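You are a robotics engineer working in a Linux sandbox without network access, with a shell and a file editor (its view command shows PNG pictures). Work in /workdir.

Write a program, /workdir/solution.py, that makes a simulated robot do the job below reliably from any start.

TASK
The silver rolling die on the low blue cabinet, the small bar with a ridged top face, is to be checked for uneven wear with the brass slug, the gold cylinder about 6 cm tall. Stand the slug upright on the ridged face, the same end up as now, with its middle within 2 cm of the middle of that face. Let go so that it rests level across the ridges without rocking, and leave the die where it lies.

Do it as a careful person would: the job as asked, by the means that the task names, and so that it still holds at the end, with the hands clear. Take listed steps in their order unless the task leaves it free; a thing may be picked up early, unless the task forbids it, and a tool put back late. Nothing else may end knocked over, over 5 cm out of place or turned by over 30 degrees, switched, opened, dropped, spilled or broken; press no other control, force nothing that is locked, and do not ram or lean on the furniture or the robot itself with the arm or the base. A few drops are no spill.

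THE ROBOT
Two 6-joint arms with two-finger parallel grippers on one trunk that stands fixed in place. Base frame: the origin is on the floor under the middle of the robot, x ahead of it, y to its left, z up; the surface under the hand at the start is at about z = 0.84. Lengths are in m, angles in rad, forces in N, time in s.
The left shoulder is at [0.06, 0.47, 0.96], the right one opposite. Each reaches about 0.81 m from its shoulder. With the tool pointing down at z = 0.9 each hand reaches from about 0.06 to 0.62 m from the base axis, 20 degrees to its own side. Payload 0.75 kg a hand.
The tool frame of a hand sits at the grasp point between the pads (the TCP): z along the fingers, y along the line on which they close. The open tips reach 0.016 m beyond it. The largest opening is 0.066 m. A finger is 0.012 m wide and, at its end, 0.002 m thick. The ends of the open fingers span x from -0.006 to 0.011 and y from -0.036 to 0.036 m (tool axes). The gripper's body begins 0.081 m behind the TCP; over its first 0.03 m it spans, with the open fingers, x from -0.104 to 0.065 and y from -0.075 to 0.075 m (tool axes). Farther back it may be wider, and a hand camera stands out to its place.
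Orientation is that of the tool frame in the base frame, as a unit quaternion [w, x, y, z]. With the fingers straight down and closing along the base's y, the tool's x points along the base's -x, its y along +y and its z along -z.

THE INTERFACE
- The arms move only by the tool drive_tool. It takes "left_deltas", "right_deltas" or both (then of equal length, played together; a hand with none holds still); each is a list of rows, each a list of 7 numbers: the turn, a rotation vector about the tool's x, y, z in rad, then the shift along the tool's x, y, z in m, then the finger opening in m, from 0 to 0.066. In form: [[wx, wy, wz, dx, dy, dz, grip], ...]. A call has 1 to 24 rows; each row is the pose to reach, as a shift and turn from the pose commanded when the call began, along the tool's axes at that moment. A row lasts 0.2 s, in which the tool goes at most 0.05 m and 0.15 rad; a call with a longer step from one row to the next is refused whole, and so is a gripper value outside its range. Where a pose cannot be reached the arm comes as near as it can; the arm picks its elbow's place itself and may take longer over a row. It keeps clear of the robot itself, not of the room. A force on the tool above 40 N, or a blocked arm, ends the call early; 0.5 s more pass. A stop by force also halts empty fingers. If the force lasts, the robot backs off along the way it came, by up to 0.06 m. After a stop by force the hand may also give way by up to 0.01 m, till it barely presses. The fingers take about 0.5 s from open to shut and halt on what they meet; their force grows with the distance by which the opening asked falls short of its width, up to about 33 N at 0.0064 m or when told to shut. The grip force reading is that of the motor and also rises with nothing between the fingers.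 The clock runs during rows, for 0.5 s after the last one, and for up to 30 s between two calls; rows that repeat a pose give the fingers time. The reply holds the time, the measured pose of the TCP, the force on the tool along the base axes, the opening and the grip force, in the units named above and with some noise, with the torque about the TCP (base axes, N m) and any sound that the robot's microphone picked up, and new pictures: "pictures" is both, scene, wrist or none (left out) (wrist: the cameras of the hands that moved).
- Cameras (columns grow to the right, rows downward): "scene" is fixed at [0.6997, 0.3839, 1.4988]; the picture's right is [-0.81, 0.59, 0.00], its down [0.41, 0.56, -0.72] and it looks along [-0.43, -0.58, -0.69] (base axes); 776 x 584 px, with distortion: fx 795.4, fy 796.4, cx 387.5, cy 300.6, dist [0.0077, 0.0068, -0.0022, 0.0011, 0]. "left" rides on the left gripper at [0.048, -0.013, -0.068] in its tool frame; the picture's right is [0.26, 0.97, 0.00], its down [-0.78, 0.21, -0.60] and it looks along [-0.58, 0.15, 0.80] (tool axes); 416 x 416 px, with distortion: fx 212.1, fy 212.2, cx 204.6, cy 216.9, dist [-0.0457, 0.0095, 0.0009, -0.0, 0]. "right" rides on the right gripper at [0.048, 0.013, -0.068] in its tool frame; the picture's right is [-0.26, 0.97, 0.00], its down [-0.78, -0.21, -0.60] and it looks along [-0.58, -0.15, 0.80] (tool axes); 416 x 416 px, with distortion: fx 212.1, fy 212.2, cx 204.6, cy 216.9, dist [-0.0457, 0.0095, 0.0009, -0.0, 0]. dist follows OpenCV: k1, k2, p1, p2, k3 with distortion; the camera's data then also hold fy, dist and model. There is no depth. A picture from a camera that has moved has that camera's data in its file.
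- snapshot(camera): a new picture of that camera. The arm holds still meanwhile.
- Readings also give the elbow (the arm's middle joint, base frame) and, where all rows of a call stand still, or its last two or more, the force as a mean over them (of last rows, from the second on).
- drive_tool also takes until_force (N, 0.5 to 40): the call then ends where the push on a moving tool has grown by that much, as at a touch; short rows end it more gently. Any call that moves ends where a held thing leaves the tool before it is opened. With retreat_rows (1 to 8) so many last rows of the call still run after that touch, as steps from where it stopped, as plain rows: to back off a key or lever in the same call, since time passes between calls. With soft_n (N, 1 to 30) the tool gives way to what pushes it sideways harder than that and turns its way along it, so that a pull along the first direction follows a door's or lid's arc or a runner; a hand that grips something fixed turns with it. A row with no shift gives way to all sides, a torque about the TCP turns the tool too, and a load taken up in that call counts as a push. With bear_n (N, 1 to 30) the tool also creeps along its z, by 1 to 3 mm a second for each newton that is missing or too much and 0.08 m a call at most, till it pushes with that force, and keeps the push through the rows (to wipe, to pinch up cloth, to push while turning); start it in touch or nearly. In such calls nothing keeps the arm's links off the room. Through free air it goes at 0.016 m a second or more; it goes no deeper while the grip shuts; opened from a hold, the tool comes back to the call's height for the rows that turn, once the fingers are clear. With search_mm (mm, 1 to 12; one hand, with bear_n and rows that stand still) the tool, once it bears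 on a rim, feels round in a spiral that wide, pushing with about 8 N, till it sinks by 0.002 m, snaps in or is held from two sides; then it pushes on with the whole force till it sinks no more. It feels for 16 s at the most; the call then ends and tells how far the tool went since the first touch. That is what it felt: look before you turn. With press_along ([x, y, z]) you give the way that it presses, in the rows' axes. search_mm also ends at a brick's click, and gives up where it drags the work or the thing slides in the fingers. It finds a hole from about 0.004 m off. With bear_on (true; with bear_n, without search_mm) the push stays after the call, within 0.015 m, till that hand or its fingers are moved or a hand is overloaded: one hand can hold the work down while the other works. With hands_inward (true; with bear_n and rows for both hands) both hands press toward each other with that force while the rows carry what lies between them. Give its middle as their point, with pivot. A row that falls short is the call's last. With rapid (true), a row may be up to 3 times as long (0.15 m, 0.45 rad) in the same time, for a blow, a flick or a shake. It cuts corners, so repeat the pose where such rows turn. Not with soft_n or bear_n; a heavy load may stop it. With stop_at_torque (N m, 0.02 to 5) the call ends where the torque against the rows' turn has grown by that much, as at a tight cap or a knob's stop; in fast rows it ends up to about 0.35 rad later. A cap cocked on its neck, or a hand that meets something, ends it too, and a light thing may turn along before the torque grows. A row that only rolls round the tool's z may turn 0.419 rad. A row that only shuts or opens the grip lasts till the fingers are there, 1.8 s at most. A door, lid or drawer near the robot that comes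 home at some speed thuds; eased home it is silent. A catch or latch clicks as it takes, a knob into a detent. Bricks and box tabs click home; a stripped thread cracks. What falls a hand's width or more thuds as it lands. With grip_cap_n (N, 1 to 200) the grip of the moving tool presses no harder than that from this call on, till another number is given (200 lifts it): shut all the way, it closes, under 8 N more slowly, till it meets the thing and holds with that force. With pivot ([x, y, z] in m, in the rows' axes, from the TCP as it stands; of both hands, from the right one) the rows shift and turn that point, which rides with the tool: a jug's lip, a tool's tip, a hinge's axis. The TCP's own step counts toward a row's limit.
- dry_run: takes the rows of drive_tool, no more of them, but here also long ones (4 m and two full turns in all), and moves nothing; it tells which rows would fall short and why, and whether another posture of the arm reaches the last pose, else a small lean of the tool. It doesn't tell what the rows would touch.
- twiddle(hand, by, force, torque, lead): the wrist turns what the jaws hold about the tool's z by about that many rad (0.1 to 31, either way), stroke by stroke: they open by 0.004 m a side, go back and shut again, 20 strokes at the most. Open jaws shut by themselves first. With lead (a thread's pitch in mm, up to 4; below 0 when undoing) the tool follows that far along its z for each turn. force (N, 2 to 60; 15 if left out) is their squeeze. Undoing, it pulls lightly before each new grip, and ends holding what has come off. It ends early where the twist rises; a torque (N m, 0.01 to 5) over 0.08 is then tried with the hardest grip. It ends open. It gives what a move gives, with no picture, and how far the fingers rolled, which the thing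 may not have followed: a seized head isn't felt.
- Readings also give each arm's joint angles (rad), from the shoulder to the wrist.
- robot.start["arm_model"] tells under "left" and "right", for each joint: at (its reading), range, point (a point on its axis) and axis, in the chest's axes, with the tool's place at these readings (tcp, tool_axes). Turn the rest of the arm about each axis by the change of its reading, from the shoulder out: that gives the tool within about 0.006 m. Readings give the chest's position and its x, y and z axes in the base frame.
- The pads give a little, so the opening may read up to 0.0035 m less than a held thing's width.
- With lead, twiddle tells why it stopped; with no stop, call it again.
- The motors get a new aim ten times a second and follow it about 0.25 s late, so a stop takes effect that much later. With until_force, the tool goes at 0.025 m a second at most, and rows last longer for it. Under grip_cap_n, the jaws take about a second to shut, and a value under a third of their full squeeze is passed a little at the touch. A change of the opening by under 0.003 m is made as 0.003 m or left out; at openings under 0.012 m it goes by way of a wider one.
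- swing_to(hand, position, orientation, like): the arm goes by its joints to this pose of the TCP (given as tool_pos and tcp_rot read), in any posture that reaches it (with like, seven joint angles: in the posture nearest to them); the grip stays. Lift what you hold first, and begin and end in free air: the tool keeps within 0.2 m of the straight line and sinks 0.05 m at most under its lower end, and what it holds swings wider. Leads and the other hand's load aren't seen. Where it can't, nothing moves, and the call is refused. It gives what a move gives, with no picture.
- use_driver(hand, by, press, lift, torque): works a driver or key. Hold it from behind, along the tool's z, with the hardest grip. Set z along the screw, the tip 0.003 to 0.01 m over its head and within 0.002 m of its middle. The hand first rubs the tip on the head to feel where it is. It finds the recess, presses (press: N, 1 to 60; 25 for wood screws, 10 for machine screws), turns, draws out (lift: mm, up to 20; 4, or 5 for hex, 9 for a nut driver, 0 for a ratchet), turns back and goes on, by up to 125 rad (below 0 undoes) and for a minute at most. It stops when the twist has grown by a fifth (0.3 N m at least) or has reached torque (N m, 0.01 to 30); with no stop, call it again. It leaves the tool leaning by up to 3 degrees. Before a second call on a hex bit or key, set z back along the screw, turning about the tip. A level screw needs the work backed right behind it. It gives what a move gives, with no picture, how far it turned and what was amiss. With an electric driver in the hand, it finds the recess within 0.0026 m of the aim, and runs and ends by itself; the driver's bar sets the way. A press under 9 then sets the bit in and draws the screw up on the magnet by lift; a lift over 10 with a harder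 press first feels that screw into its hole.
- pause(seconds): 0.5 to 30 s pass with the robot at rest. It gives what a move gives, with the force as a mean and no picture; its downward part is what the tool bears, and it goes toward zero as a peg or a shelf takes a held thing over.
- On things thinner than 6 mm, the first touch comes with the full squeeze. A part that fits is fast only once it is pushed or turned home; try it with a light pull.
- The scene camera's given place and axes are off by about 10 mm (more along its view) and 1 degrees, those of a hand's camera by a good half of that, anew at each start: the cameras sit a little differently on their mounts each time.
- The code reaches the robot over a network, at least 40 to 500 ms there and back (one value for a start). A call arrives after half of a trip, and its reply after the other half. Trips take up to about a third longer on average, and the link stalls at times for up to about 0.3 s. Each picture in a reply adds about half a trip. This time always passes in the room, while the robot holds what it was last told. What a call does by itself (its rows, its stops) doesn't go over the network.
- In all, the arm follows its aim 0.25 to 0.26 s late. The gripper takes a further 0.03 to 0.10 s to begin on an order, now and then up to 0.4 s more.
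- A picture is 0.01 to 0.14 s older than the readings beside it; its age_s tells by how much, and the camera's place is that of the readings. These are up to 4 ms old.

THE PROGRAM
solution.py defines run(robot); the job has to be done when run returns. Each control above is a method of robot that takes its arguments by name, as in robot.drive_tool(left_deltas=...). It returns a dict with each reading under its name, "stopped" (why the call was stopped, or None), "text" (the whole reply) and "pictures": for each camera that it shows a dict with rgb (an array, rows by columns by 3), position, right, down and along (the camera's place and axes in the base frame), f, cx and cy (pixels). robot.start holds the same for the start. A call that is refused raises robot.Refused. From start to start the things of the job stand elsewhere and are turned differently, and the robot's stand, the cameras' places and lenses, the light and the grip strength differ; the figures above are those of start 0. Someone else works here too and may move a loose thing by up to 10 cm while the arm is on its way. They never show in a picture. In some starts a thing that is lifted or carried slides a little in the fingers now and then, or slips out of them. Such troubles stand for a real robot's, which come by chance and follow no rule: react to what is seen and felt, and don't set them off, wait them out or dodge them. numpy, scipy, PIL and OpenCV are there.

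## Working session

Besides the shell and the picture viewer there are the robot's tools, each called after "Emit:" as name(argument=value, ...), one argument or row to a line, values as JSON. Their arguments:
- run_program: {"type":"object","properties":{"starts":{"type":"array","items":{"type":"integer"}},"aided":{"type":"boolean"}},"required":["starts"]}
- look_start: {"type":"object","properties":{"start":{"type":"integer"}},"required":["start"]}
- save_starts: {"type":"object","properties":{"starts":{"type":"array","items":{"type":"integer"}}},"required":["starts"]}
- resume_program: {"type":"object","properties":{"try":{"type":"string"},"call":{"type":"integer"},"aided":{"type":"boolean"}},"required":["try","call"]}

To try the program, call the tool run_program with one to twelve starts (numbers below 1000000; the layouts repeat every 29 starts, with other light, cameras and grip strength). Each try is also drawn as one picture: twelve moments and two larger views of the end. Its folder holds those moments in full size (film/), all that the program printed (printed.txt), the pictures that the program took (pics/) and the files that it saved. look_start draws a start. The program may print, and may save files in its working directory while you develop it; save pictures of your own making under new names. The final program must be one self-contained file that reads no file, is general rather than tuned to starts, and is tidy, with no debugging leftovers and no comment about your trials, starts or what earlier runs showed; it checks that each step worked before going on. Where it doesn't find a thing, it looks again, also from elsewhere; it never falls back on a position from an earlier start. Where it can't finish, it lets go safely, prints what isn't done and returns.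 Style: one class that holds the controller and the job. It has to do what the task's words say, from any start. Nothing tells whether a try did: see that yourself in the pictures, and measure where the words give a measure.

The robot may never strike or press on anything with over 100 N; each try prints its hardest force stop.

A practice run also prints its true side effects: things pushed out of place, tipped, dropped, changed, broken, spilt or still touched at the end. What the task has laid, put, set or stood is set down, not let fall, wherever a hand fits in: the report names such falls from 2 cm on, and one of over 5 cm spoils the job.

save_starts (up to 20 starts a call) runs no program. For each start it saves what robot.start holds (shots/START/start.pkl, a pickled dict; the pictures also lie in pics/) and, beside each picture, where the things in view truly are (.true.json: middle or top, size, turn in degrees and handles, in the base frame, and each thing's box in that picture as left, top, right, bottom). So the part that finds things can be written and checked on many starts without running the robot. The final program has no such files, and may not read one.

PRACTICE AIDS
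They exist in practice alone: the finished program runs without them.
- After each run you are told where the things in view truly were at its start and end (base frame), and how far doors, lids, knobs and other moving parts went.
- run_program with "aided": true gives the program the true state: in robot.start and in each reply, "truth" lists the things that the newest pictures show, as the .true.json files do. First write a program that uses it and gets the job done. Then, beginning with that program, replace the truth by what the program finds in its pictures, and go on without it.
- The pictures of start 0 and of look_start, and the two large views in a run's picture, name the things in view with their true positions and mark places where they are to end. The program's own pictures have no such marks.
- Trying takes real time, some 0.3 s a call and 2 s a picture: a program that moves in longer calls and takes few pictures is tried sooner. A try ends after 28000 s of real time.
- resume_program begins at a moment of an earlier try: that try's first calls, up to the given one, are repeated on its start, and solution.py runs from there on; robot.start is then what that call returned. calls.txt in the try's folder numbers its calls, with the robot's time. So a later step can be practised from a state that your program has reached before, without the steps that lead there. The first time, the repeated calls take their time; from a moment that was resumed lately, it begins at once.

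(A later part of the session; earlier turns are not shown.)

View /workdir/dev/s.png

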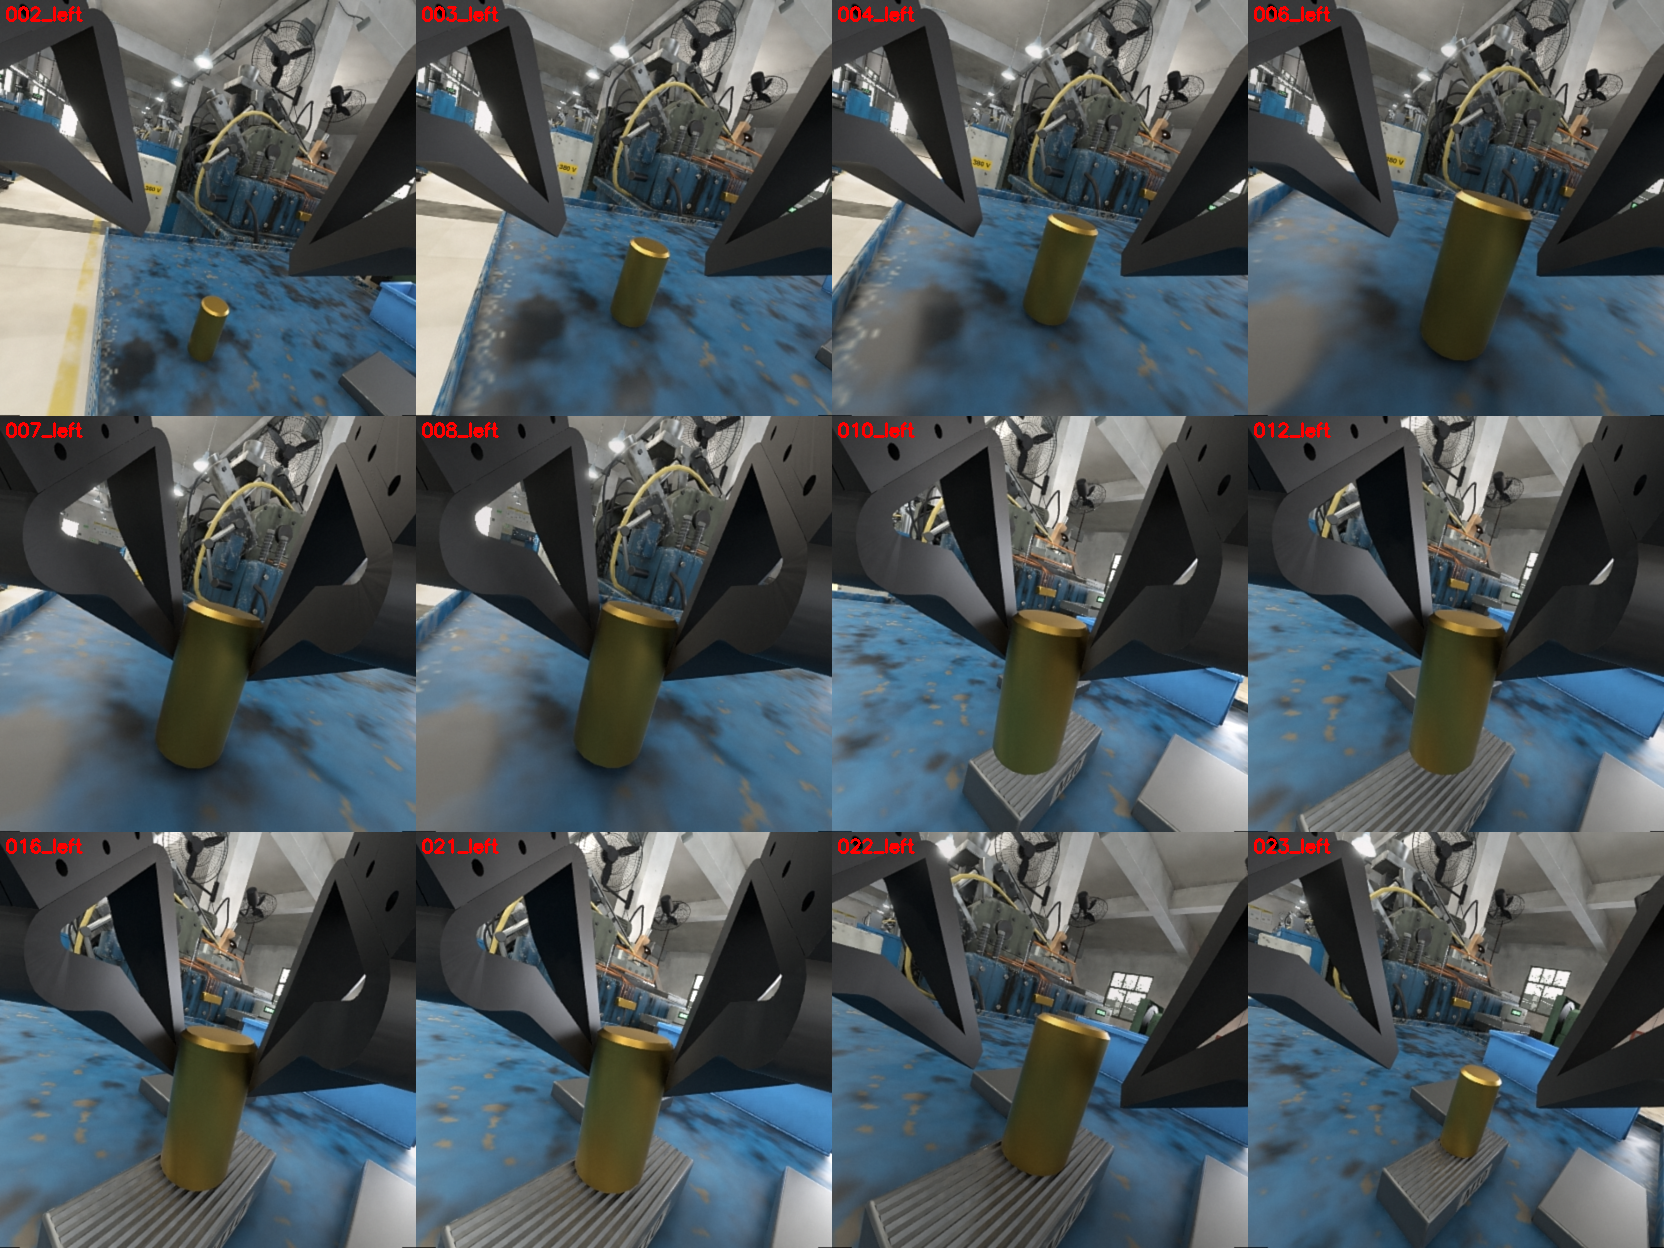

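```bash
cd /workdir; cat > dev/kin.py <<'E'
import numpy as np
from scipy.spatial.transform import Rotation as Rot
def rot(q): return Rot.from_quat([q[1],q[2],q[3],q[0]]).as_matrix()
def frame(yaw,tilt):
    return (Rot.from_euler('z',yaw)*Rot.from_euler('y',np.pi-tilt)).as_matrix()
class Kin:
    def __init__(s,start,h):
        m=start['arm_model'][h]; s.J=[0,1,3,4,5,6]
        C=np.array(start['chest axes']).T; c=np.array(start['chest position'])
        s.at=np.array(m['at'])[s.J]; s.rng=np.array(m['range'])[s.J]
        s.pt=np.array(m['point'])[s.J]@C.T+c; s.ax=np.array(m['axis'])[s.J]@C.T
        s.ax/=np.linalg.norm(s.ax,axis=1)[:,None]
        s.tcp=C@np.array(m['tcp'])+c; s.R0=Rot.from_matrix(C@np.array(m['tool_axes']).T).as_matrix()
    def fk(s,q,jac=False):
        R=np.eye(3); t=np.zeros(3); A=[];P=[]
        for i in range(6):
            A.append(R@s.ax[i]); P.append(R@s.pt[i]+t)
            Ri=Rot.from_rotvec(s.ax[i]*(q[i]-s.at[i])).as_matrix()
            t=t+R@(s.pt[i]-Ri@s.pt[i]); R=R@Ri
        p=R@s.tcp+t; Rt=R@s.R0
        if not jac: return p,Rt
        A=np.array(A);P=np.array(P)
        return p,Rt,np.vstack([np.cross(A,p-P).T,A.T])
    def ik(s,p,R,q):
        q=np.array(q,float)
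        for _ in range(60):
            p1,R1,J=s.fk(q,True)
            e=np.r_[p-p1,Rot.from_matrix(R@R1.T).as_rotvec()]
            if np.abs(e).max()<1e-6: break
            d=np.linalg.solve(J.T@J+1e-5*np.eye(6),J.T@e)
            q+=d*min(1,0.3/np.abs(d).max())
        return q
E
cat dev/kin.py > solution.py; cat >> solution.py <<'E'
import pickle
SH={'left':np.array([0.06,0.47]),'right':np.array([0.06,-0.47])}
def run(robot):
    log=[]
    last=robot.start
    rs=np.random.RandomState(0)
    for h in ['left','right']:
        K=Kin(robot.start,h)
        cmd=[np.array(last[h+'_tool_pos']),rot(last[h+'_tcp_rot'])]
        def go(p,R,step=0.03,hold=0,tag=''):
            nonlocal last
            d=cmd[1].T@(p-cmd[0]); w=Rot.from_matrix(cmd[1].T@R).as_rotvec()
            n=int(max(1,np.ceil(np.linalg.norm(d)/step),np.ceil(np.linalg.norm(w)/0.12)))
            rows=[[*(w*k/n),*(d*k/n),0.066] for k in range(1,n+1)]
            rows=(rows+[rows[-1]]*hold)[:24]
            last=robot.drive_tool(**{h+'_deltas':[[float(x) for x in r] for r in rows]})
            cmd[:]=[p,R]
            log.append((h,tag,p,R,last))
        if h=='left':
            p=np.array(last['right_tool_pos']); R=rot(last['right_tcp_rot'])
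            d=R.T@(np.array([0.3,-0.47,1.12])-p)
            last=robot.drive_tool(right_deltas=[[0,0,0,*map(float,d*k/12),0.066] for k in range(1,13)])
        for r,y in ((0.68,0.65),(0.5,0.7)):
            yaw=y*(-1 if h=='left' else 1)
            u=np.array([np.cos(yaw),np.sin(yaw),0]); v=np.array([-u[1],u[0],0]); up=np.array([0,0,1.])
            p0=np.r_[SH[h],1.0]+r*u; R=frame(yaw,np.radians(45))
            go(p0,R,tag='go'); go(p0,R,tag='still'); go(p0,R,hold=8,tag='still')
            for ax,nm in ((up,'up'),(u,'u'),(v,'v')):
                for k in (-1,-2,-3,-4,-3,-2,-1,0,1,0):
                    go(p0+ax*0.01*k,R,tag=f'{nm}{k}')
            for i in range(3):
                for k in (1,2,0,-2,0):
                    go(p0,R@Rot.from_rotvec(np.eye(3)[i]*0.04*k).as_matrix(),tag=f'r{i} {k}')
        go(np.array([0.3,0.47 if h=='left' else -0.47,1.12]),frame(0,0),tag='park')
    pickle.dump((robot.start,log),open('log.pkl','wb'))
E
```

```text
(no output)
```

Emit:
run_program(
  starts=[0,1],
  aided=true,
)

```text
start 0: the program ran to its end; ended at 173 s after 195 calls; force stops 0; side effects: none; picture: runs/004_start0/film.png
truly, at the start (base frame, m): brass slug middle [0.58, 0.033, 0.87], turned 121.0 degrees; rolling die middle [0.406, -0.091, 0.851], turned -80.0 degrees; steel plate middle [0.326, -0.175, 0.847], turned -86.0 degrees; steel plate middle [0.487, -0.173, 0.847], turned -84.0 degrees; M10 screw blank middle [0.385, -0.377, 0.868], turned -90.0 degrees; M10 screw blank middle [0.46, -0.377, 0.868], turned -90.0 degrees; M10 screw blank middle [0.385, -0.433, 0.868], turned -90.0 degrees; parts bin middle [0.46, -0.405, 0.877], turned -90.0 degrees; M10 screw blank middle [0.46, -0.433, 0.868], turned -90.0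 degrees; M10 screw blank middle [0.535, -0.377, 0.868], turned -90.0 degrees; M10 screw blank middle [0.535, -0.433, 0.868], turned -90.0 degrees
truly, at the end (base frame, m): brass slug middle [0.58, 0.033, 0.87], turned 121.0 degrees; rolling die middle [0.406, -0.091, 0.851], turned -80.0 degrees; M10 screw blank middle [0.385, -0.433, 0.868], turned -90.0 degrees; M10 screw blank middle [0.385, -0.377, 0.868], turned -90.0 degrees; M10 screw blank middle [0.46, -0.433, 0.868], turned -90.0 degrees; parts bin middle [0.46, -0.405, 0.877], turned -90.0 degrees; M10 screw blank middle [0.46, -0.377, 0.868], turned -90.0 degrees; M10 screw blank middle [0.535, -0.433, 0.868], turned -90.0 degrees; M10 screw blank middle [0.535, -0.377, 0.868], turned -90.0 degrees; steel plate middle [0.326, -0.175, 0.847], turned -86.0 degrees; steel plate middle [0.487, -0.173, 0.847], turned -84.0 degrees
truly, parts that move: roller cabinet dies drawer slides from 0 (shut) to 360 (open) mm: 0 at the start, 0 to 0 on the way, 0 at the end; roller cabinet keys drawer slides from 0 (shut) to 360 (open) mm: 0 at the start, 0 to 0 on the way, 0 at the end

start 1: the program ran to its end; ended at 192 s after 195 calls; force stops 0; side effects: none; picture: runs/004_start1/film.png
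truly, at the start (base frame, m): brass slug middle [0.608, -0.041, 0.87], turned 145.0 degrees; rolling die middle [0.354, -0.061, 0.851], turned -68.0 degrees; steel plate middle [0.326, -0.225, 0.847], turned -86.0 degrees; steel plate middle [0.487, -0.223, 0.847], turned -84.0 degrees; M10 screw blank middle [0.385, -0.427, 0.868], turned -90.0 degrees; M10 screw blank middle [0.46, -0.427, 0.868], turned -90.0 degrees; parts bin middle [0.46, -0.455, 0.877], turned -90.0 degrees; M10 screw blank middle [0.385, -0.483, 0.868], turned -90.0 degrees; M10 screw blank middle [0.46, -0.483, 0.868], turned -90.0 degrees; roller cabinet dies drawer middle [0.468, -0.303, 0.69], slid to 0.0 (shut 0.0, open 0.36)
truly, at the end (base frame, m): brass slug middle [0.608, -0.041, 0.87], turned 145.0 degrees; rolling die middle [0.354, -0.061, 0.851], turned -68.0 degrees; M10 screw blank middle [0.385, -0.483, 0.868], turned -90.0 degrees; M10 screw blank middle [0.385, -0.427, 0.868], turned -90.0 degrees; parts bin middle [0.46, -0.455, 0.877], turned -90.0 degrees; M10 screw blank middle [0.46, -0.483, 0.868], turned -90.0 degrees; M10 screw blank middle [0.46, -0.427, 0.868], turned -90.0 degrees; M10 screw blank middle [0.535, -0.483, 0.868], turned -90.0 degrees; M10 screw blank middle [0.535, -0.427, 0.868], turned -90.0 degrees; steel plate middle [0.326, -0.225, 0.847], turned -86.0 degrees; steel plate middle [0.487, -0.223, 0.847], turned -84.0 degrees
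truly, parts that move: roller cabinet dies drawer slides from 0 (shut) to 360 (open) mm: 0 at the start, 0 to 0 on the way, 0 at the end
```

```bash
cd /workdir/dev; cat > sysid.py <<'E'
import pickle,sys
from kin import *
np.set_printoptions(linewidth=200,suppress=True,precision=2)
import matplotlib; 
E
python3 -c "import matplotlib; print(matplotlib.__version__)"; cat > sysid.py <<'E'
import pickle,sys
from kin import *
np.set_printoptions(linewidth=200,suppress=True,precision=2)
for run in ['004_start0','004_start1']:
  st,log=pickle.load(open(f'../runs/{run}/log.pkl','rb'))
  for h in ['left','right']:
    K=Kin(st,h); E=[];T=[];D=[]; qp=K.at
    for i,(hh,tag,p,R,r) in enumerate(log):
        if hh!=h: continue
        q=np.array(r[h+'_joint angles'])[K.J]
        qc=K.ik(p,R,q); p1,R1,J=K.fk(q,True)
        tau=J.T@np.r_[r[h+'_contact_force'],r[h+'_ft_torque']]
        E.append(qc-q);T.append(tau);D.append(q-qp)
        if run=='004_start0' and h=='left' and len(E)<50: print(f'{tag:8s}',np.round((np.array(r[h+'_tool_pos'])-p)*1e3,1),'dq',(q-qp)*1e3,'e',(qc-q)*1e3,'tau',tau, 'fk',np.round((p1-r[h+'_tool_pos'])*1e3,1))
        qp=q
    E=np.array(E);T=np.array(T);D=np.array(D)
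    print(run,h)
    for j in range(6):
        k,c=np.polyfit(E[:,j],T[:,j],1)
        pos=D[:,j]>0.003; neg=D[:,j]<-0.003
        print(j,f'k {k:.1f} c {c:.2f} res {np.std(T[:,j]-k*E[:,j]-c):.3f}',f'pos {E[pos,j].mean()*1e3:.1f} +- {E[pos,j].std()*1e3:.1f} neg {E[neg,j].mean()*1e3:.1f} +- {E[neg,j].std()*1e3:.1f}')
E
python3 sysid.py
```

```text
go       [-1.7  0.7 -1.1] dq [-253.08  413.59 -318.99    1.08 -876.54 -898.59] e [ -0.81   0.07   3.06  -3.41 -17.13  -2.36] tau [ 0.6   1.1   4.94  0.01  4.04 -0.06] fk [-0.5 -0.3  0.1]
still    [-1.1  0.3 -0.4] dq [ 0.  3. -6.  0.  0.  0.] e [ -0.81  -2.93   9.06  -3.41 -17.13  -2.36] tau [ 0.68  0.87  4.86  0.06  3.97 -0.03] fk [-0.2 -0.6 -0. ]
still    [-0.7  0.2  0. ] dq [-2.  0. -1.  0. -2.  0.] e [  1.19  -2.93  10.06  -3.41 -15.13  -2.36] tau [ 0.45  0.5   3.92  0.02  3.29 -0.07] fk [0.5 0.4 0.3]
up-1     [ 0.2 -0.8  6.1] dq [  0.   0.  17.   0. -26.   0.] e [  1.19  -0.51  22.08  -3.43 -20.58  -2.34] tau [-0.03 -2.94 -2.63 -0.04 -0.98 -0.02] fk [0.5 0.7 0.4]
up-2     [-0.6 -0.2  5.5] dq [  0.   0.  33.   0. -32.   0.] e [  1.19   3.32  15.62  -3.44 -18.95  -2.33] tau [-0.59 -4.08 -3.47 -0.09 -1.28  0.01] fk [0.7 0.6 1. ]
up-3     [-0.7 -0.5  5.8] dq [  2.   4.  28.  -1. -33.   0.] e [ -0.81   4.44  11.92  -2.45 -15.36  -2.31] tau [-0.4  -3.71 -3.02 -0.02 -1.03  0.04] fk [ 0.1 -0.1  0.3]
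up-4     [-1.9  0.   5.7] dq [  0.   0.  35.   0. -35.   0.] e [-0.81 10.75 -0.87 -2.47 -8.89 -2.29] tau [-0.85 -3.28 -2.77 -0.12 -0.95  0.01] fk [ 0.3  0.2 -0. ]
up-3     [-2.1  0.2 -1.4] dq [  0.   2. -16.   0.  23.   0.] e [-0.81  2.44 -7.08 -2.45 -3.36 -2.31] tau [-0.76  1.48  5.06 -0.12  3.29  0.01] fk [ 0.2  0.2 -0.5]
up-2     [-2.4  0.5 -6.8] dq [  0.   0. -21.   0.  28.   0.] e [ -0.81  -2.68 -10.38  -2.44  -1.95  -2.33] tau [ 0.03  3.16  5.38 -0.04  3.1  -0.01] fk [0.3 0.  0.2]
up-1     [-2.2  0.2 -8.8] dq [  0.   0. -29.   0.  33.   0.] e [-0.81 -6.51 -7.92 -2.43 -4.58 -2.34] tau [ 0.15  3.27  5.05 -0.05  2.88 -0.05] fk [0.3 0.2 0.3]
up0      [ -2.2   0.4 -12.2] dq [  0.   0. -25.   0.  28.   0.] e [ -0.81  -8.93 -11.94  -2.41  -1.13  -2.36] tau [ 0.67  3.66  4.8   0.05  2.59 -0.03] fk [ 0.3 -0.1  0.7]
up1      [ -1.2   0.5 -10.6] dq [ -2.   1. -38.   1.  37.  -2.] e [  1.19 -10.8   -5.71  -3.4   -5.49  -0.37] tau [ 0.28  3.13  4.71  0.01  2.8  -0.  ] fk [ 0.5  0.4 -0. ]
up0      [-0.2 -0.5 -0.7] dq [  0.  -1.   5.   0. -16.   0.] e [  1.19  -8.93  21.06  -3.41 -22.13  -0.36] tau [ 0.82 -2.92 -3.79  0.13 -2.04 -0.01] fk [0.7 0.5 0.8]
u-1      [  1.9  -1.4 -22.4] dq [  0. -11.  79.   2. -35.  -2.] e [  1.2  -45.79  27.32  -5.43 -24.54   1.67] tau [-0.04 -0.93 -5.91 -0.09 -4.29 -0.06] fk [0.  0.1 0.2]
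u-2      [  2.   -1.4 -21.1] dq [  0. -47.  80.   0. -37.   0.] e [  1.21 -42.84  24.53  -5.46 -20.7    1.7 ] tau [-0.26 -0.03 -5.11 -0.03 -3.68  0.02] fk [ 0.2 -0.1  0.6]
u-3      [  1.5  -1.1 -20.8] dq [  0. -44.  77.   0. -33.   0.] e [  1.22 -40.08  18.65  -5.48 -17.58   1.73] tau [-0.5   0.26 -5.19 -0.08 -3.62  0.  ] fk [ 0.2 -0.1  0.4]
u-4      [  1.1  -0.7 -19.9] dq [  0. -43.  73.   0. -31.   0.] e [  1.22 -36.15  11.98  -5.51 -13.83   1.76] tau [ 0.24  0.63 -4.74  0.02 -3.23 -0.04] fk [ 0.1 -0.1  0. ]
u-3      [-2.6  2.  -5. ] dq [  0.   0. -38.   0.  12.   0.] e [  1.22   2.92 -16.35  -5.48   1.42   1.73] tau [0.21 2.23 5.04 0.01 2.79 0.01] fk [ 0.3 -0.1 -0.1]
u-2      [-2.7  2.1  0.9] dq [  0.  31. -70.   0.  30.   0.] e [  1.21  13.16 -17.47  -5.46   1.31   1.7 ] tau [-0.03  0.9   4.83 -0.05  3.15 -0.02] fk [0.1 0.  0.3]
u-1      [-2.9  2.3  1.9] dq [  0.  42. -77.   0.  36.   0.] e [  1.2   15.21 -17.68  -5.43  -1.54   1.67] tau [0.13 2.66 6.09 0.11 3.75 0.06] fk [-0.   0.   0.3]
u0       [-2.3  1.9  1.7] dq [  0.  52. -92.   0.  40.   0.] e [  1.19  11.07 -10.94  -5.41  -4.13   1.64] tau [-0.33  2.13  5.77  0.02  3.93  0.05] fk [ 0.2 -0.2  0.4]
u1       [-1.8  1.2  1.3] dq [   0.   58. -103.    0.   46.    0.] e [ 1.19  6.4  -4.62 -5.39 -6.78  1.61] tau [0.01 2.28 5.78 0.09 4.22 0.04] fk [ 0.3 -0.   0.1]
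u0       [  0.3  -0.2 -23.9] dq [  0.  -9.  82.   0. -33.   0.] e [  1.19 -37.93  10.06  -5.41 -17.13   1.64] tau [ 0.48 -0.44 -5.67  0.13 -4.49  0.02] fk [-0.1  0.1  0.1]
v-1      [  0.7   0.8 -22.5] dq [ 16.  -1.   1. -17.  -2.  25.] e [  3.76 -36.45   8.19  -7.58 -14.56   3.76] tau [-0.58  1.89 -1.85 -0.1  -2.15  0.  ] fk [ 0.4  0.3 -0.7]
v-2      [  1.    1.5 -22.2] dq [ 17.  -2.   0. -18.   0.  26.] e [  5.3  -33.04   5.66  -8.67 -12.9    4.78] tau [-0.39  3.49  1.4   0.01 -0.2   0.05] fk [0.6 0.4 0.4]
v-3      [  0.7   1.5 -21.7] dq [ 20.   0.  -1. -19.   0.  26.] e [  3.82 -30.68   2.41  -8.6  -10.13   5.59] tau [-0.65  0.95 -3.25 -0.14 -3.1   0.  ] fk [ 0.1 -0.2  0.4]
v-4      [  0.2   2.  -21.4] dq [ 19.   0.   0. -19.   0.  28.] e [  3.31 -27.36  -3.55  -8.29  -6.24   4.1 ] tau [-0.56 -0.17 -4.46 -0.16 -3.63  0.02] fk [ 0.1 -0.6  0.3]
v-3      [ -0.7   0.2 -21.2] dq [-16.   0.   1.  14.   0. -21.] e [  0.82 -30.68   1.41  -3.6  -10.13  -1.41] tau [ 0.63  0.27 -3.68 -0.01 -3.11 -0.05] fk [ 0.5  0.1 -0.5]
v-2      [ -1.   -1.  -22.2] dq [-16.  -2.   4.  17.  -4. -24.] e [ -1.7  -31.04   1.66  -1.67  -8.9   -4.23] tau [ 1.06 -0.8  -5.5   0.11 -4.19 -0.02] fk [ 0.1 -0.   0.6]
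v-1      [ -0.9  -0.5 -22.9] dq [-19.   0.   2.  20.   0. -28.] e [ -1.24 -32.46   2.21  -2.58 -10.57  -3.24] tau [ 0.58  2.43 -0.62  0.04 -1.31 -0.05] fk [-0.  -0.3  0.3]
v0       [ -1.1  -0.9 -22.3] dq [-17.   0.   0.  19.  -1. -27.] e [ -2.81 -32.94   3.07  -2.41 -10.14  -3.36] tau [-0.28  0.19 -4.56 -0.12 -3.78 -0.04] fk [-0.2 -0.9 -0.2]
v1       [ -0.8  -0.5 -22.1] dq [-21.  -2.   0.  19.   0. -27.] e [ -0.37 -30.49   2.26  -2.24  -9.61  -3.48] tau [ 0.19  3.51  2.12 -0.1   0.48 -0.07] fk [0.3 0.1 1. ]
v0       [  0.5   1.2 -21.7] dq [ 14.   0.   0. -14.   1.  19.] e [  4.19 -30.94   3.07  -7.41 -11.14   4.64] tau [-0.47  3.92  2.12 -0.03  0.39  0.04] fk [0.5 0.4 0.5]
r0 1     [ -0.3  -1.3 -20.5] dq [ -9.   0.   0.  66.  -5. -54.] e [ -1.63 -30.06   1.88   0.28  -4.02  -5.61] tau [ 0.74  2.88  1.02  0.04 -0.21 -0.04] fk [0.2 0.  0.3]
r0 2     [ -0.3  -1.5 -18.8] dq [-14.   0.  -2.  72.   4. -61.] e [ -2.4  -27.41   0.25   1.11  -1.61  -7.9 ] tau [ 0.08  0.8  -1.58 -0.01 -1.76 -0.03] fk [-0.1 -0.1  0. ]
r0 0     [  1.    0.1 -20. ] dq [  23.    0.    2. -126.   -4.  110.] e [  4.19 -30.94   3.07 -19.41  -6.14   9.64] tau [-0.55  1.99 -0.12 -0.06 -0.72  0.04] fk [-0.4 -0.3 -0.5]
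r0 -2    [  0.9   0.1 -17.2] dq [  29.    0.   -7. -148.    9.  127.] e [  4.79 -27.38   5.16 -17.91  -6.46  10.15] tau [-0.47  3.83  3.99  0.11  1.86  0.05] fk [ 0.2  0.2 -0.4]
r0 0     [  0.2  -1.8 -17.3] dq [ -22.   -1.    0.  122.   -7. -103.] e [ -2.81 -29.93  10.07   6.59  -8.14 -14.36] tau [ 0.74 -0.72 -4.13  0.03 -3.03 -0.08] fk [0.3 0.2 0.2]
r1 1     [-1.6 -1.  -3. ] dq [  0.   1. -58.   9.  75. -11.] e [-2.81 -1.01 -4.42 -2.37 -0.57 -3.4 ] tau [0.15 2.21 4.98 0.1  3.51 0.03] fk [-0.3 -0.4  0.3]
r1 2     [-1.8 -0.8  2.6] dq [  0.  30. -86.   0.  89.   0.] e [-2.81  4.92 -1.72 -2.33 -2.21 -3.44] tau [ 0.7   3.43  6.41  0.12  4.75 -0.03] fk [-0.2 -0.6 -0.3]
r1 0     [  0.4  -1.8 -23. ] dq [  -2.  -17.  130.    0. -147.    0.] e [ -0.81 -43.93  24.06  -2.41 -25.13  -3.36] tau [ 0.49 -0.75 -5.84  0.03 -4.65 -0.04] fk [0.2 0.2 0.2]
r1 -2    [  0.5  -2.1 -22. ] dq [   0.  -51.  129.    8. -164.   -5.] e [ -0.8  -39.81  17.9  -10.53 -17.09   1.75] tau [-0.08  0.9  -4.47  0.13 -3.41  0.12] fk [-0.  -0.5  0.3]
r1 0     [-1.8 -0.7  2. ] dq [  0.   0. -98.   0. 136.  -1.] e [ -0.81   7.07  -6.94 -10.41   2.87   2.64] tau [0.09 1.69 5.43 0.04 3.84 0.01] fk [-0.1 -0.3  0.2]
r2 1     [-1.5 -0.9  2.7] dq [  0.   5. -14.  -1.  14. -39.] e [ -0.8    2.07   7.05  -9.46 -11.13   1.68] tau [ 0.39  2.38  6.22 -0.02  4.25 -0.04] fk [-0.1 -0.2  0.3]
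r2 2     [-1.  -1.1  3.1] dq [  0.   0.   0.  -2.  -3. -37.] e [-0.8   2.07  7.05 -7.51 -8.13 -1.29] tau [ 0.35 -1.15  1.    0.02  1.29 -0.05] fk [-0.1 -0.1  0.3]
r2 0     [-1.  -1.   2.9] dq [ 0.  0.  0.  0.  0. 70.] e [-0.81  2.07  7.06 -7.41 -8.13  8.64] tau [-0.37 -0.75  0.91 -0.09  1.06 -0.03] fk [-0.1 -0.2  0.5]
r2 -2    [-1.1 -0.7  2.9] dq [ 0.  0.  0.  0.  0. 82.] e [-0.81  2.06  7.08 -7.32 -8.14  6.57] tau [-0.01  0.69  2.71 -0.01  1.93 -0.03] fk [ 0.1 -0.5  0.5]
r2 0     [-1.5 -0.4  2.4] dq [  0.   0.  -2.   0.   5. -71.] e [ -0.81   2.07   9.06  -7.41 -13.13  -2.36] tau [-0.19  1.95  5.59 -0.11  3.89 -0.03] fk [ 0.1 -0.5  1.2]
go       [ 2.   0.3 -6.2] dq [  42. -607.  978.   12. -349.  -14.] e [  7.39 -18.49  14.43 -20.03 -19.95  12.41] tau [-0.48  0.57 -3.79 -0.11 -1.84 -0.03] fk [0.6 0.3 0.2]
004_start0 left
0 k -61.5 c 0.11 res 0.451 pos 5.0 +- 1.1 neg 0.1 +- 5.4
1 k -15.8 c 0.88 res 1.763 pos 10.7 +- 7.3 neg -25.5 +- 15.0
2 k -240.7 c 0.48 res 2.734 pos 11.3 +- 7.6 neg -9.0 +- 7.5
3 k 0.3 c 0.00 res 0.070 pos -8.1 +- 9.4 neg -15.1 +- 7.0
4 k 116.0 c 0.82 res 2.114 pos -0.2 +- 5.1 neg -13.6 +- 7.1
5 k 1.8 c -0.01 res 0.047 pos 9.8 +- 5.3 neg 1.7 +- 8.6
004_start0 right
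0 k -90.9 c -0.30 res 0.395 pos 1.4 +- 1.7 neg -6.0 +- 3.0
1 k -7.6 c 0.89 res 1.874 pos 12.1 +- 5.3 neg -25.2 +- 10.4
2 k -355.3 c -0.28 res 2.406 pos 7.9 +- 6.1 neg -10.7 +- 6.3
3 k -0.6 c -0.00 res 0.071 pos 16.9 +- 10.0 neg 11.3 +- 8.4
4 k 266.3 c 2.75 res 2.069 pos -4.9 +- 4.2 neg -14.8 +- 4.3
5 k 1.9 c 0.01 res 0.040 pos -2.8 +- 8.9 neg -10.5 +- 8.3
004_start1 left
0 k -63.6 c 0.19 res 0.439 pos 6.3 +- 2.4 neg 0.0 +- 4.8
1 k -19.7 c 0.81 res 1.897 pos 9.7 +- 4.3 neg -25.9 +- 10.6
2 k -332.1 c -0.14 res 2.387 pos 8.3 +- 5.2 neg -10.8 +- 5.2
3 k -0.3 c 0.00 res 0.062 pos -12.8 +- 8.7 neg -18.9 +- 10.4
4 k 151.3 c 0.23 res 2.198 pos 4.5 +- 3.7 neg -6.1 +- 4.4
5 k -0.2 c 0.00 res 0.047 pos 15.5 +- 9.7 neg 8.7 +- 9.9
004_start1 right
0 k -87.2 c -0.10 res 0.426 pos 3.7 +- 1.4 neg -3.3 +- 2.0
1 k -3.6 c 0.84 res 1.860 pos 4.2 +- 4.2 neg -34.4 +- 10.3
2 k -458.9 c -2.54 res 2.041 pos 2.7 +- 3.8 neg -14.2 +- 4.4
3 k 0.3 c -0.03 res 0.085 pos 15.3 +- 10.2 neg 11.6 +- 9.7
4 k 283.2 c 0.94 res 2.113 pos 1.7 +- 3.6 neg -8.8 +- 2.9
5 k -0.1 c -0.01 res 0.059 pos 1.8 +- 9.4 neg -4.8 +- 8.6Traceback (most recent call last):
  File "<string>", line 1, in <module>
    import matplotlib; print(matplotlib.__version__)
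    ^^^^^^^^^^^^^^^^^
ModuleNotFoundError: No module named 'matplotlib'
```

```bash
cd /workdir/dev; cat > sysid.py <<'E'
import pickle,sys
from kin import *
np.set_printoptions(linewidth=200,suppress=True,precision=1)
for run in ['004_start0','004_start1']:
  st,log=pickle.load(open(f'../runs/{run}/log.pkl','rb'))
  for h in ['left','right']:
    K=Kin(st,h); qp=K.at
    # true command: begins exactly tool-down at rounded start pose
    p0=np.array(st[h+'_tool_pos']); R0=rot(st[h+'_tcp_rot'])
    if h=='right':
        r=[l for l in log if l[0]=='left'][-1][4]; p0=np.array(r[h+'_tool_pos']); R0=rot(r[h+'_tcp_rot'])
    Rt=frame(0,0); M=Rt@R0.T
    E=[];D=[]
    for i,(hh,tag,p,R,r) in enumerate(log):
        if hh!=h: continue
        q=np.array(r[h+'_joint angles'])[K.J]
        qc=K.ik(p0+M@(p-p0),M@R,q)
        E.append(qc-q);D.append(q-qp); qp=q
    E=np.array(E)*1e3;D=np.array(D)*1e3
    print(run,h)
    for sl in (slice(3,48),slice(51,96)):
      out=''
      for j in range(6):
        e=E[sl,j]; d=D[sl,j]
        pos=d>8; neg=d<-8
        out+=f'| {e[pos].mean():5.1f}({e[pos].std():3.1f}) {e[neg].mean():5.1f}({e[neg].std():3.1f}) '
      print(out)
    if run=='004_start1' and h=='left':
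        for k in range(51,75): print([l for l in log if l[0]==h][k][1],D[k],E[k])
E
python3 sysid.py
```

```text
004_start0 left
|   3.0(0.6)  -2.8(1.2) |   3.2(4.8) -46.9(3.4) |  24.6(8.5)   1.0(7.3) |  -0.6(3.5) -12.1(4.9) | -15.2(3.6) -30.3(4.8) |  11.0(2.6)  -0.5(4.3) 
|   5.8(0.8)  -1.0(2.1) |  15.6(1.2) -22.5(3.1) |  12.4(2.3)  -5.7(3.2) | -11.5(12.5) -26.7(9.3) | -10.6(2.3) -25.6(7.6) |  24.2(6.8)  11.5(11.7) 
004_start0 right
|   2.6(1.2)  -4.6(1.6) |   4.9(3.2) -38.9(2.4) |   9.6(7.8)  -7.4(6.6) |   5.0(4.4)  -5.7(0.5) | -10.0(4.3) -21.7(3.2) |   3.4(2.7)  -7.8(2.4) 
|   4.1(1.2)  -5.6(2.0) |  17.3(0.7) -18.7(2.6) |   9.9(3.4) -10.4(1.8) |   7.2(12.2) -10.7(6.4) | -12.4(3.6) -25.5(3.6) |   8.9(7.2)  -7.3(10.6) 
004_start1 left
|   3.9(1.6)  -2.5(1.3) |   0.9(3.5) -40.1(2.9) |  16.0(5.3)  -1.6(6.3) |   3.0(2.3)  -7.9(4.4) | -11.4(2.9) -23.0(2.5) |   8.0(3.1)  -3.1(2.9) 
|   7.5(1.4)  -1.7(1.5) |  13.0(1.1) -20.0(1.4) |  15.7(3.3)  -5.5(2.6) |  -2.9(9.7) -23.2(11.6) | -14.3(2.0) -26.9(4.7) |  20.6(10.8)   4.3(8.6) 
up-1 [  0.   0.  21.  -1. -33.   1.] [  1.3 -12.3  21.7   7.4 -31.3 -10. ]
up-2 [  0.   0.  21.  15. -35. -19.] [  1.4   2.3  18.3  -6.9 -28.5   8.3]
up-3 [  0.   7.  17.   6. -33.  -3.] [  1.5  10.9  17.9 -12.1 -27.6  10.5]
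up-4 [  0.  16.  14.   3. -30.  -4.] [  1.6  11.4  19.4 -14.1 -29.7  13.5]
up-3 [ 0.  0.  0.  0. 19.  0.] [  1.5  -5.1   3.9 -15.1 -16.6  14.5]
up-2 [ 0.  0. -8.  0. 27. -1.] [  1.4 -20.7  -4.7 -15.9 -11.5  16.3]
up-1 [ -2. -13. -21.   4.  36.  -4.] [  3.3 -22.3  -1.3 -20.6 -15.3  21. ]
up0 [  0. -15. -14.  -7.  30.   7.] [  3.2 -20.9  -6.  -14.1 -13.   14.5]
up1 [  0. -12. -20.   0.  31.   0.] [  3.1 -21.5  -5.7 -14.6 -11.7  15. ]
up0 [  0.   0.   4.  -2. -22.   2.] [  3.2  -8.9  10.  -12.1 -22.   12.5]
u-1 [  0. -20.  37.   0.  -7.   0.] [  3.2 -19.2  12.1 -11.9 -23.8  12.3]
u-2 [  0. -29.  36.   0.  -7.   0.] [  3.1 -20.5  14.4 -11.7 -24.7  12. ]
u-3 [  0. -32.  37.   5.  -7.  -5.] [  3.1 -19.   14.8 -16.5 -24.6  16.8]
u-4 [  0. -31.  38.   5.  -7.  -6.] [  3.1 -18.7  13.5 -21.3 -23.6  22.6]
u-3 [ -1.   0. -17.  -3.   0.   4.] [  4.1  12.   -6.2 -18.5 -17.6  18.8]
u-2 [  0.  28. -35.   0.   3.   0.] [  4.1  14.5  -8.6 -18.7 -13.7  19. ]
u-1 [  0.  31. -40.   0.   9.   0.] [  4.2  13.8  -6.9 -18.9 -14.8  19.3]
u0 [  0.  32. -39.  -2.   7.   2.] [  4.2  12.1  -7.  -17.1 -13.   17.5]
u1 [  0.  29. -38.   2.   9.  -2.] [  4.2  13.4  -9.  -19.4 -12.2  19.8]
u0 [ 0.  0. 21.  0.  0.  0.] [  4.2 -16.9  10.  -19.1 -22.   19.5]
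v-1 [ 22.   0.   3. -45.  -2.  59.] [ 10.1 -16.5   6.4 -28.3 -19.3  30.4]
v-2 [ 32.   0.   0. -60.   0.  77.] [  6.  -15.3   4.7 -21.9 -16.9  22.6]
v-3 [ 28.   0.   0. -52.   0.  66.] [  5.9 -13.3   1.9 -22.3 -13.   24.6]
v-4 [ 26.   0.   0. -46.   3.  61.] [  7.6 -10.4  -2.  -27.  -10.5  29.8]
004_start1 right
|   5.3(0.8)  -1.4(1.2) |  -0.5(2.7) -45.3(2.8) |   8.2(5.3)  -7.5(5.1) |   0.3(1.1)  -7.5(1.7) |  -4.9(3.9) -14.6(3.4) |   8.9(2.5)  -1.3(3.0) 
|   5.8(1.4)  -2.6(1.7) |   9.3(0.8) -27.3(1.3) |   6.2(2.5) -11.5(3.5) |  -0.6(12.0)  -9.0(7.4) |  -4.7(2.5) -16.8(2.4) |  10.8(6.8)   2.3(11.1) 
```

```bash
cd /workdir; cat dev/kin.py > solution.py; cat >> solution.py <<'E'
import pickle
SH={'left':np.array([0.06,0.47]),'right':np.array([0.06,-0.47])}
UP=np.array([0,0,1.])
class C:
    def __init__(s,robot):
        s.r=robot; s.last=robot.start; s.n=0; s.log=[]; s.grip={'left':.066,'right':.066}
        s.K={h:Kin(robot.start,h) for h in SH}
        s.cmd={h:s.pose(h) for h in SH}; s.mid={h:np.zeros(6) for h in SH}
        s.note('start')
    def note(s,tag):
        r=dict(s.last); r['pictures']={c:{k:v for k,v in p.items() if k!='rgb'} for c,p in r.get('pictures',{}).items()}
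        s.log.append((s.n,tag,r))
        for t in r.get('truth',[]) if r['pictures'] else []:
            s.T=getattr(s,'T',{}); s.T[t['name']]=t
            if t['name']=='brass slug': print('      slug',t['centre'],t['tilt'],t['foot_top_z'])
    def pose(s,h): return np.array(s.last[h+'_tool_pos']),rot(s.last[h+'_tcp_rot'])
    def q(s,h): return s.K[h].ik(*s.pose(h),np.array(s.last[h+'_joint angles'])[s.K[h].J])
    def move(s,h,p,R,tag,step=0.03,pics='none',hold=0,**kw):
        K=s.K[h]; p0,R0=s.pose(h); q0=s.q(h)
        e=K.ik(*s.cmd[h],q0)-q0
        w=Rot.from_matrix(R0.T@R).as_rotvec()
        n=int(min(22,max(1,np.ceil(np.linalg.norm(p-p0)/step),np.ceil(np.linalg.norm(w)/0.09))))
        rows=[]; q=q0; pc,Rc=s.cmd[h]; qs=[q0]
        for k in range(1,n+1):
            pk=p0+(p-p0)*k/n
            q1=K.ik(pk,R0@Rot.from_rotvec(w*k/n).as_matrix(),q)
            half=0.5*np.array([7,8+52*np.linalg.norm(pk[:2]-SH[h]),17,0,11,0])*1e-3
            d=q1-q; share=np.clip(np.abs(d)/0.002,0,1)*(half>0)
            e=e+share*(s.mid[h]+np.sign(d)*half-e)
            q=q1; qs.append(q)
            P,Q=K.fk(q+e)
            prev=np.array(rows[-1]) if rows else np.zeros(6)
            row=np.r_[Rot.from_matrix(Rc.T@Q).as_rotvec(),Rc.T@(P-pc)]
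            if np.linalg.norm(row[3:]-prev[3:])>0.048 or np.linalg.norm(row[:3]-prev[:3])>0.14: rows.append((row+prev)/2)
            rows.append(row)
        rows=(rows+[rows[-1]]*hold)[:24]
        s.last=s.r.drive_tool(**{h+'_deltas':[[*map(float,r),s.grip[h]] for r in rows]},pictures=pics,**kw); s.n+=1
        s.cmd[h]=(pc+Rc@rows[-1][3:],Rc@Rot.from_rotvec(rows[-1][:3]).as_matrix())
        q1=s.q(h); e=K.ik(*s.cmd[h],q1)-q1
        slid=(np.sign(d)*(q1-q0)>0.004)&(np.abs(d)>0.002)
        s.mid[h]=np.where(slid,e-np.sign(d)*half,np.clip(s.mid[h],e-half,e+half))
        p1,R1=s.pose(h)
        print(f'{s.n} {tag:8s}','err',np.round((p1-p)*1e3,1),'deg',np.round(np.degrees(Rot.from_matrix(R1@R.T).as_rotvec()),1),'F',s.last[h+'_contact_force'],'w',s.last[h+'_width'],s.last['stopped'],'mid',np.round(s.mid[h]*1e3)[[0,1,2,4]],'q',np.round(q1[[2,3,4]],2))
        if s.last['stopped']: print(s.last['text']); s.cmd[h]=s.pose(h)
        s.note(tag)
    def settle(s,h,p,R,tag,tol=0.003,pics='none',**kw):
        s.move(h,p,R,tag,**kw)
        for _ in range(2):
            if np.linalg.norm(s.pose(h)[0]-p)<tol: break
            s.move(h,p,R,tag+'+',**kw)
        if pics!='none': s.hold(h,tag,pics)
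    def hold(s,h,tag,pics='none',n=1):
        s.last=s.r.drive_tool(**{h+'_deltas':[[0,0,0,0,0,0,s.grip[h]]]*n},pictures=pics); s.n+=1
        print(f'{s.n} {tag:8s}',s.last[h+'_tool_pos'],'w',s.last[h+'_width'],s.last[h+'_grip_force'],s.last['stopped'])
        s.note(tag)
def run(robot):
    c=C(robot)
    try: job(c)
    finally: pickle.dump(c.log,open('log.pkl','wb'))
def job(c):
    a=np.array(c.T['brass slug']['centre']); b=np.array(c.T['rolling die']['centre'])
    h=min(SH,key=lambda h:max(np.linalg.norm(a[:2]-SH[h]),np.linalg.norm(b[:2]-SH[h])))
    o='left' if h=='right' else 'right'
    sg=1 if o=='left' else -1
    p,R=c.pose(o)
    if abs(p[1])<0.35: c.move(o,np.array([0.33,sg*0.45,1.1]),R,'park',step=0.04)
    rmax=max(np.linalg.norm(a[:2]-SH[h]),np.linalg.norm(b[:2]-SH[h]))
    for td in range(30,66):
        tilt=np.radians(td)
        if np.hypot(rmax-0.2*np.sin(tilt),0.92+0.2*np.cos(tilt)-0.96)<0.595: break
    print(h,'tilt',td)
    def dirs(a):
        y=np.arctan2(*(a[:2]-SH[h])[::-1]); return np.array([np.cos(y),np.sin(y),0]),frame(y,tilt)
    ua,Ra=dirs(a); g=np.array([a[0],a[1],0.882])
    c.move(h,g-0.10*ua+0.10*UP,Ra,'high',pics='both',hold=1)
    a=np.array(c.T['brass slug']['centre']); ua,Ra=dirs(a); g=np.array([a[0],a[1],0.882])
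    c.settle(h,g-0.04*ua+0.04*UP,Ra,'near',pics='wrist',step=0.02,tol=0.005)
    a=np.array(c.T['brass slug']['centre']); ua,Ra=dirs(a); g=np.array([a[0],a[1],0.882])
    c.settle(h,g,Ra,'at',pics='wrist',step=0.01)
    c.grip[h]=0.0
    c.hold(h,'shut','wrist',3)
    c.settle(h,g+0.045*UP,Ra,'lift',pics='both',step=0.015)
    b=np.array(c.T['rolling die']['centre']); ub,Rb=dirs(b); t=np.array([b[0],b[1],0.904])
    c.settle(h,t+0.023*UP-0.05*ub,Rb,'before',pics='both',step=0.02,tol=0.005)
    b=np.array(c.T['rolling die']['centre']); ub,Rb=dirs(b); t=np.array([b[0],b[1],0.904])
    c.settle(h,t+0.015*UP,Rb,'over',pics='wrist',step=0.015)
    s=c.T['brass slug']; p,R=c.pose(h)
    t=p+np.r_[(b-s['centre'])[:2],0.862-s['foot_top_z'][0]]
    c.move(h,t+0.004*UP,Rb,'low',pics='wrist',step=0.005,hold=1)
    c.move(h,t-0.008*UP,Rb,'touch',pics='wrist',step=0.003,hold=1)
    c.grip[h]=0.066
    c.hold(h,'open','wrist',3)
    p,R=c.pose(h)
    c.move(h,p-0.05*ub+0.05*UP,R,'back',pics='wrist',step=0.015,hold=1)
    c.move(h,p-0.12*ub+0.14*UP,R,'away',pics='both',hold=1)
E
```

```text
(no output)
```

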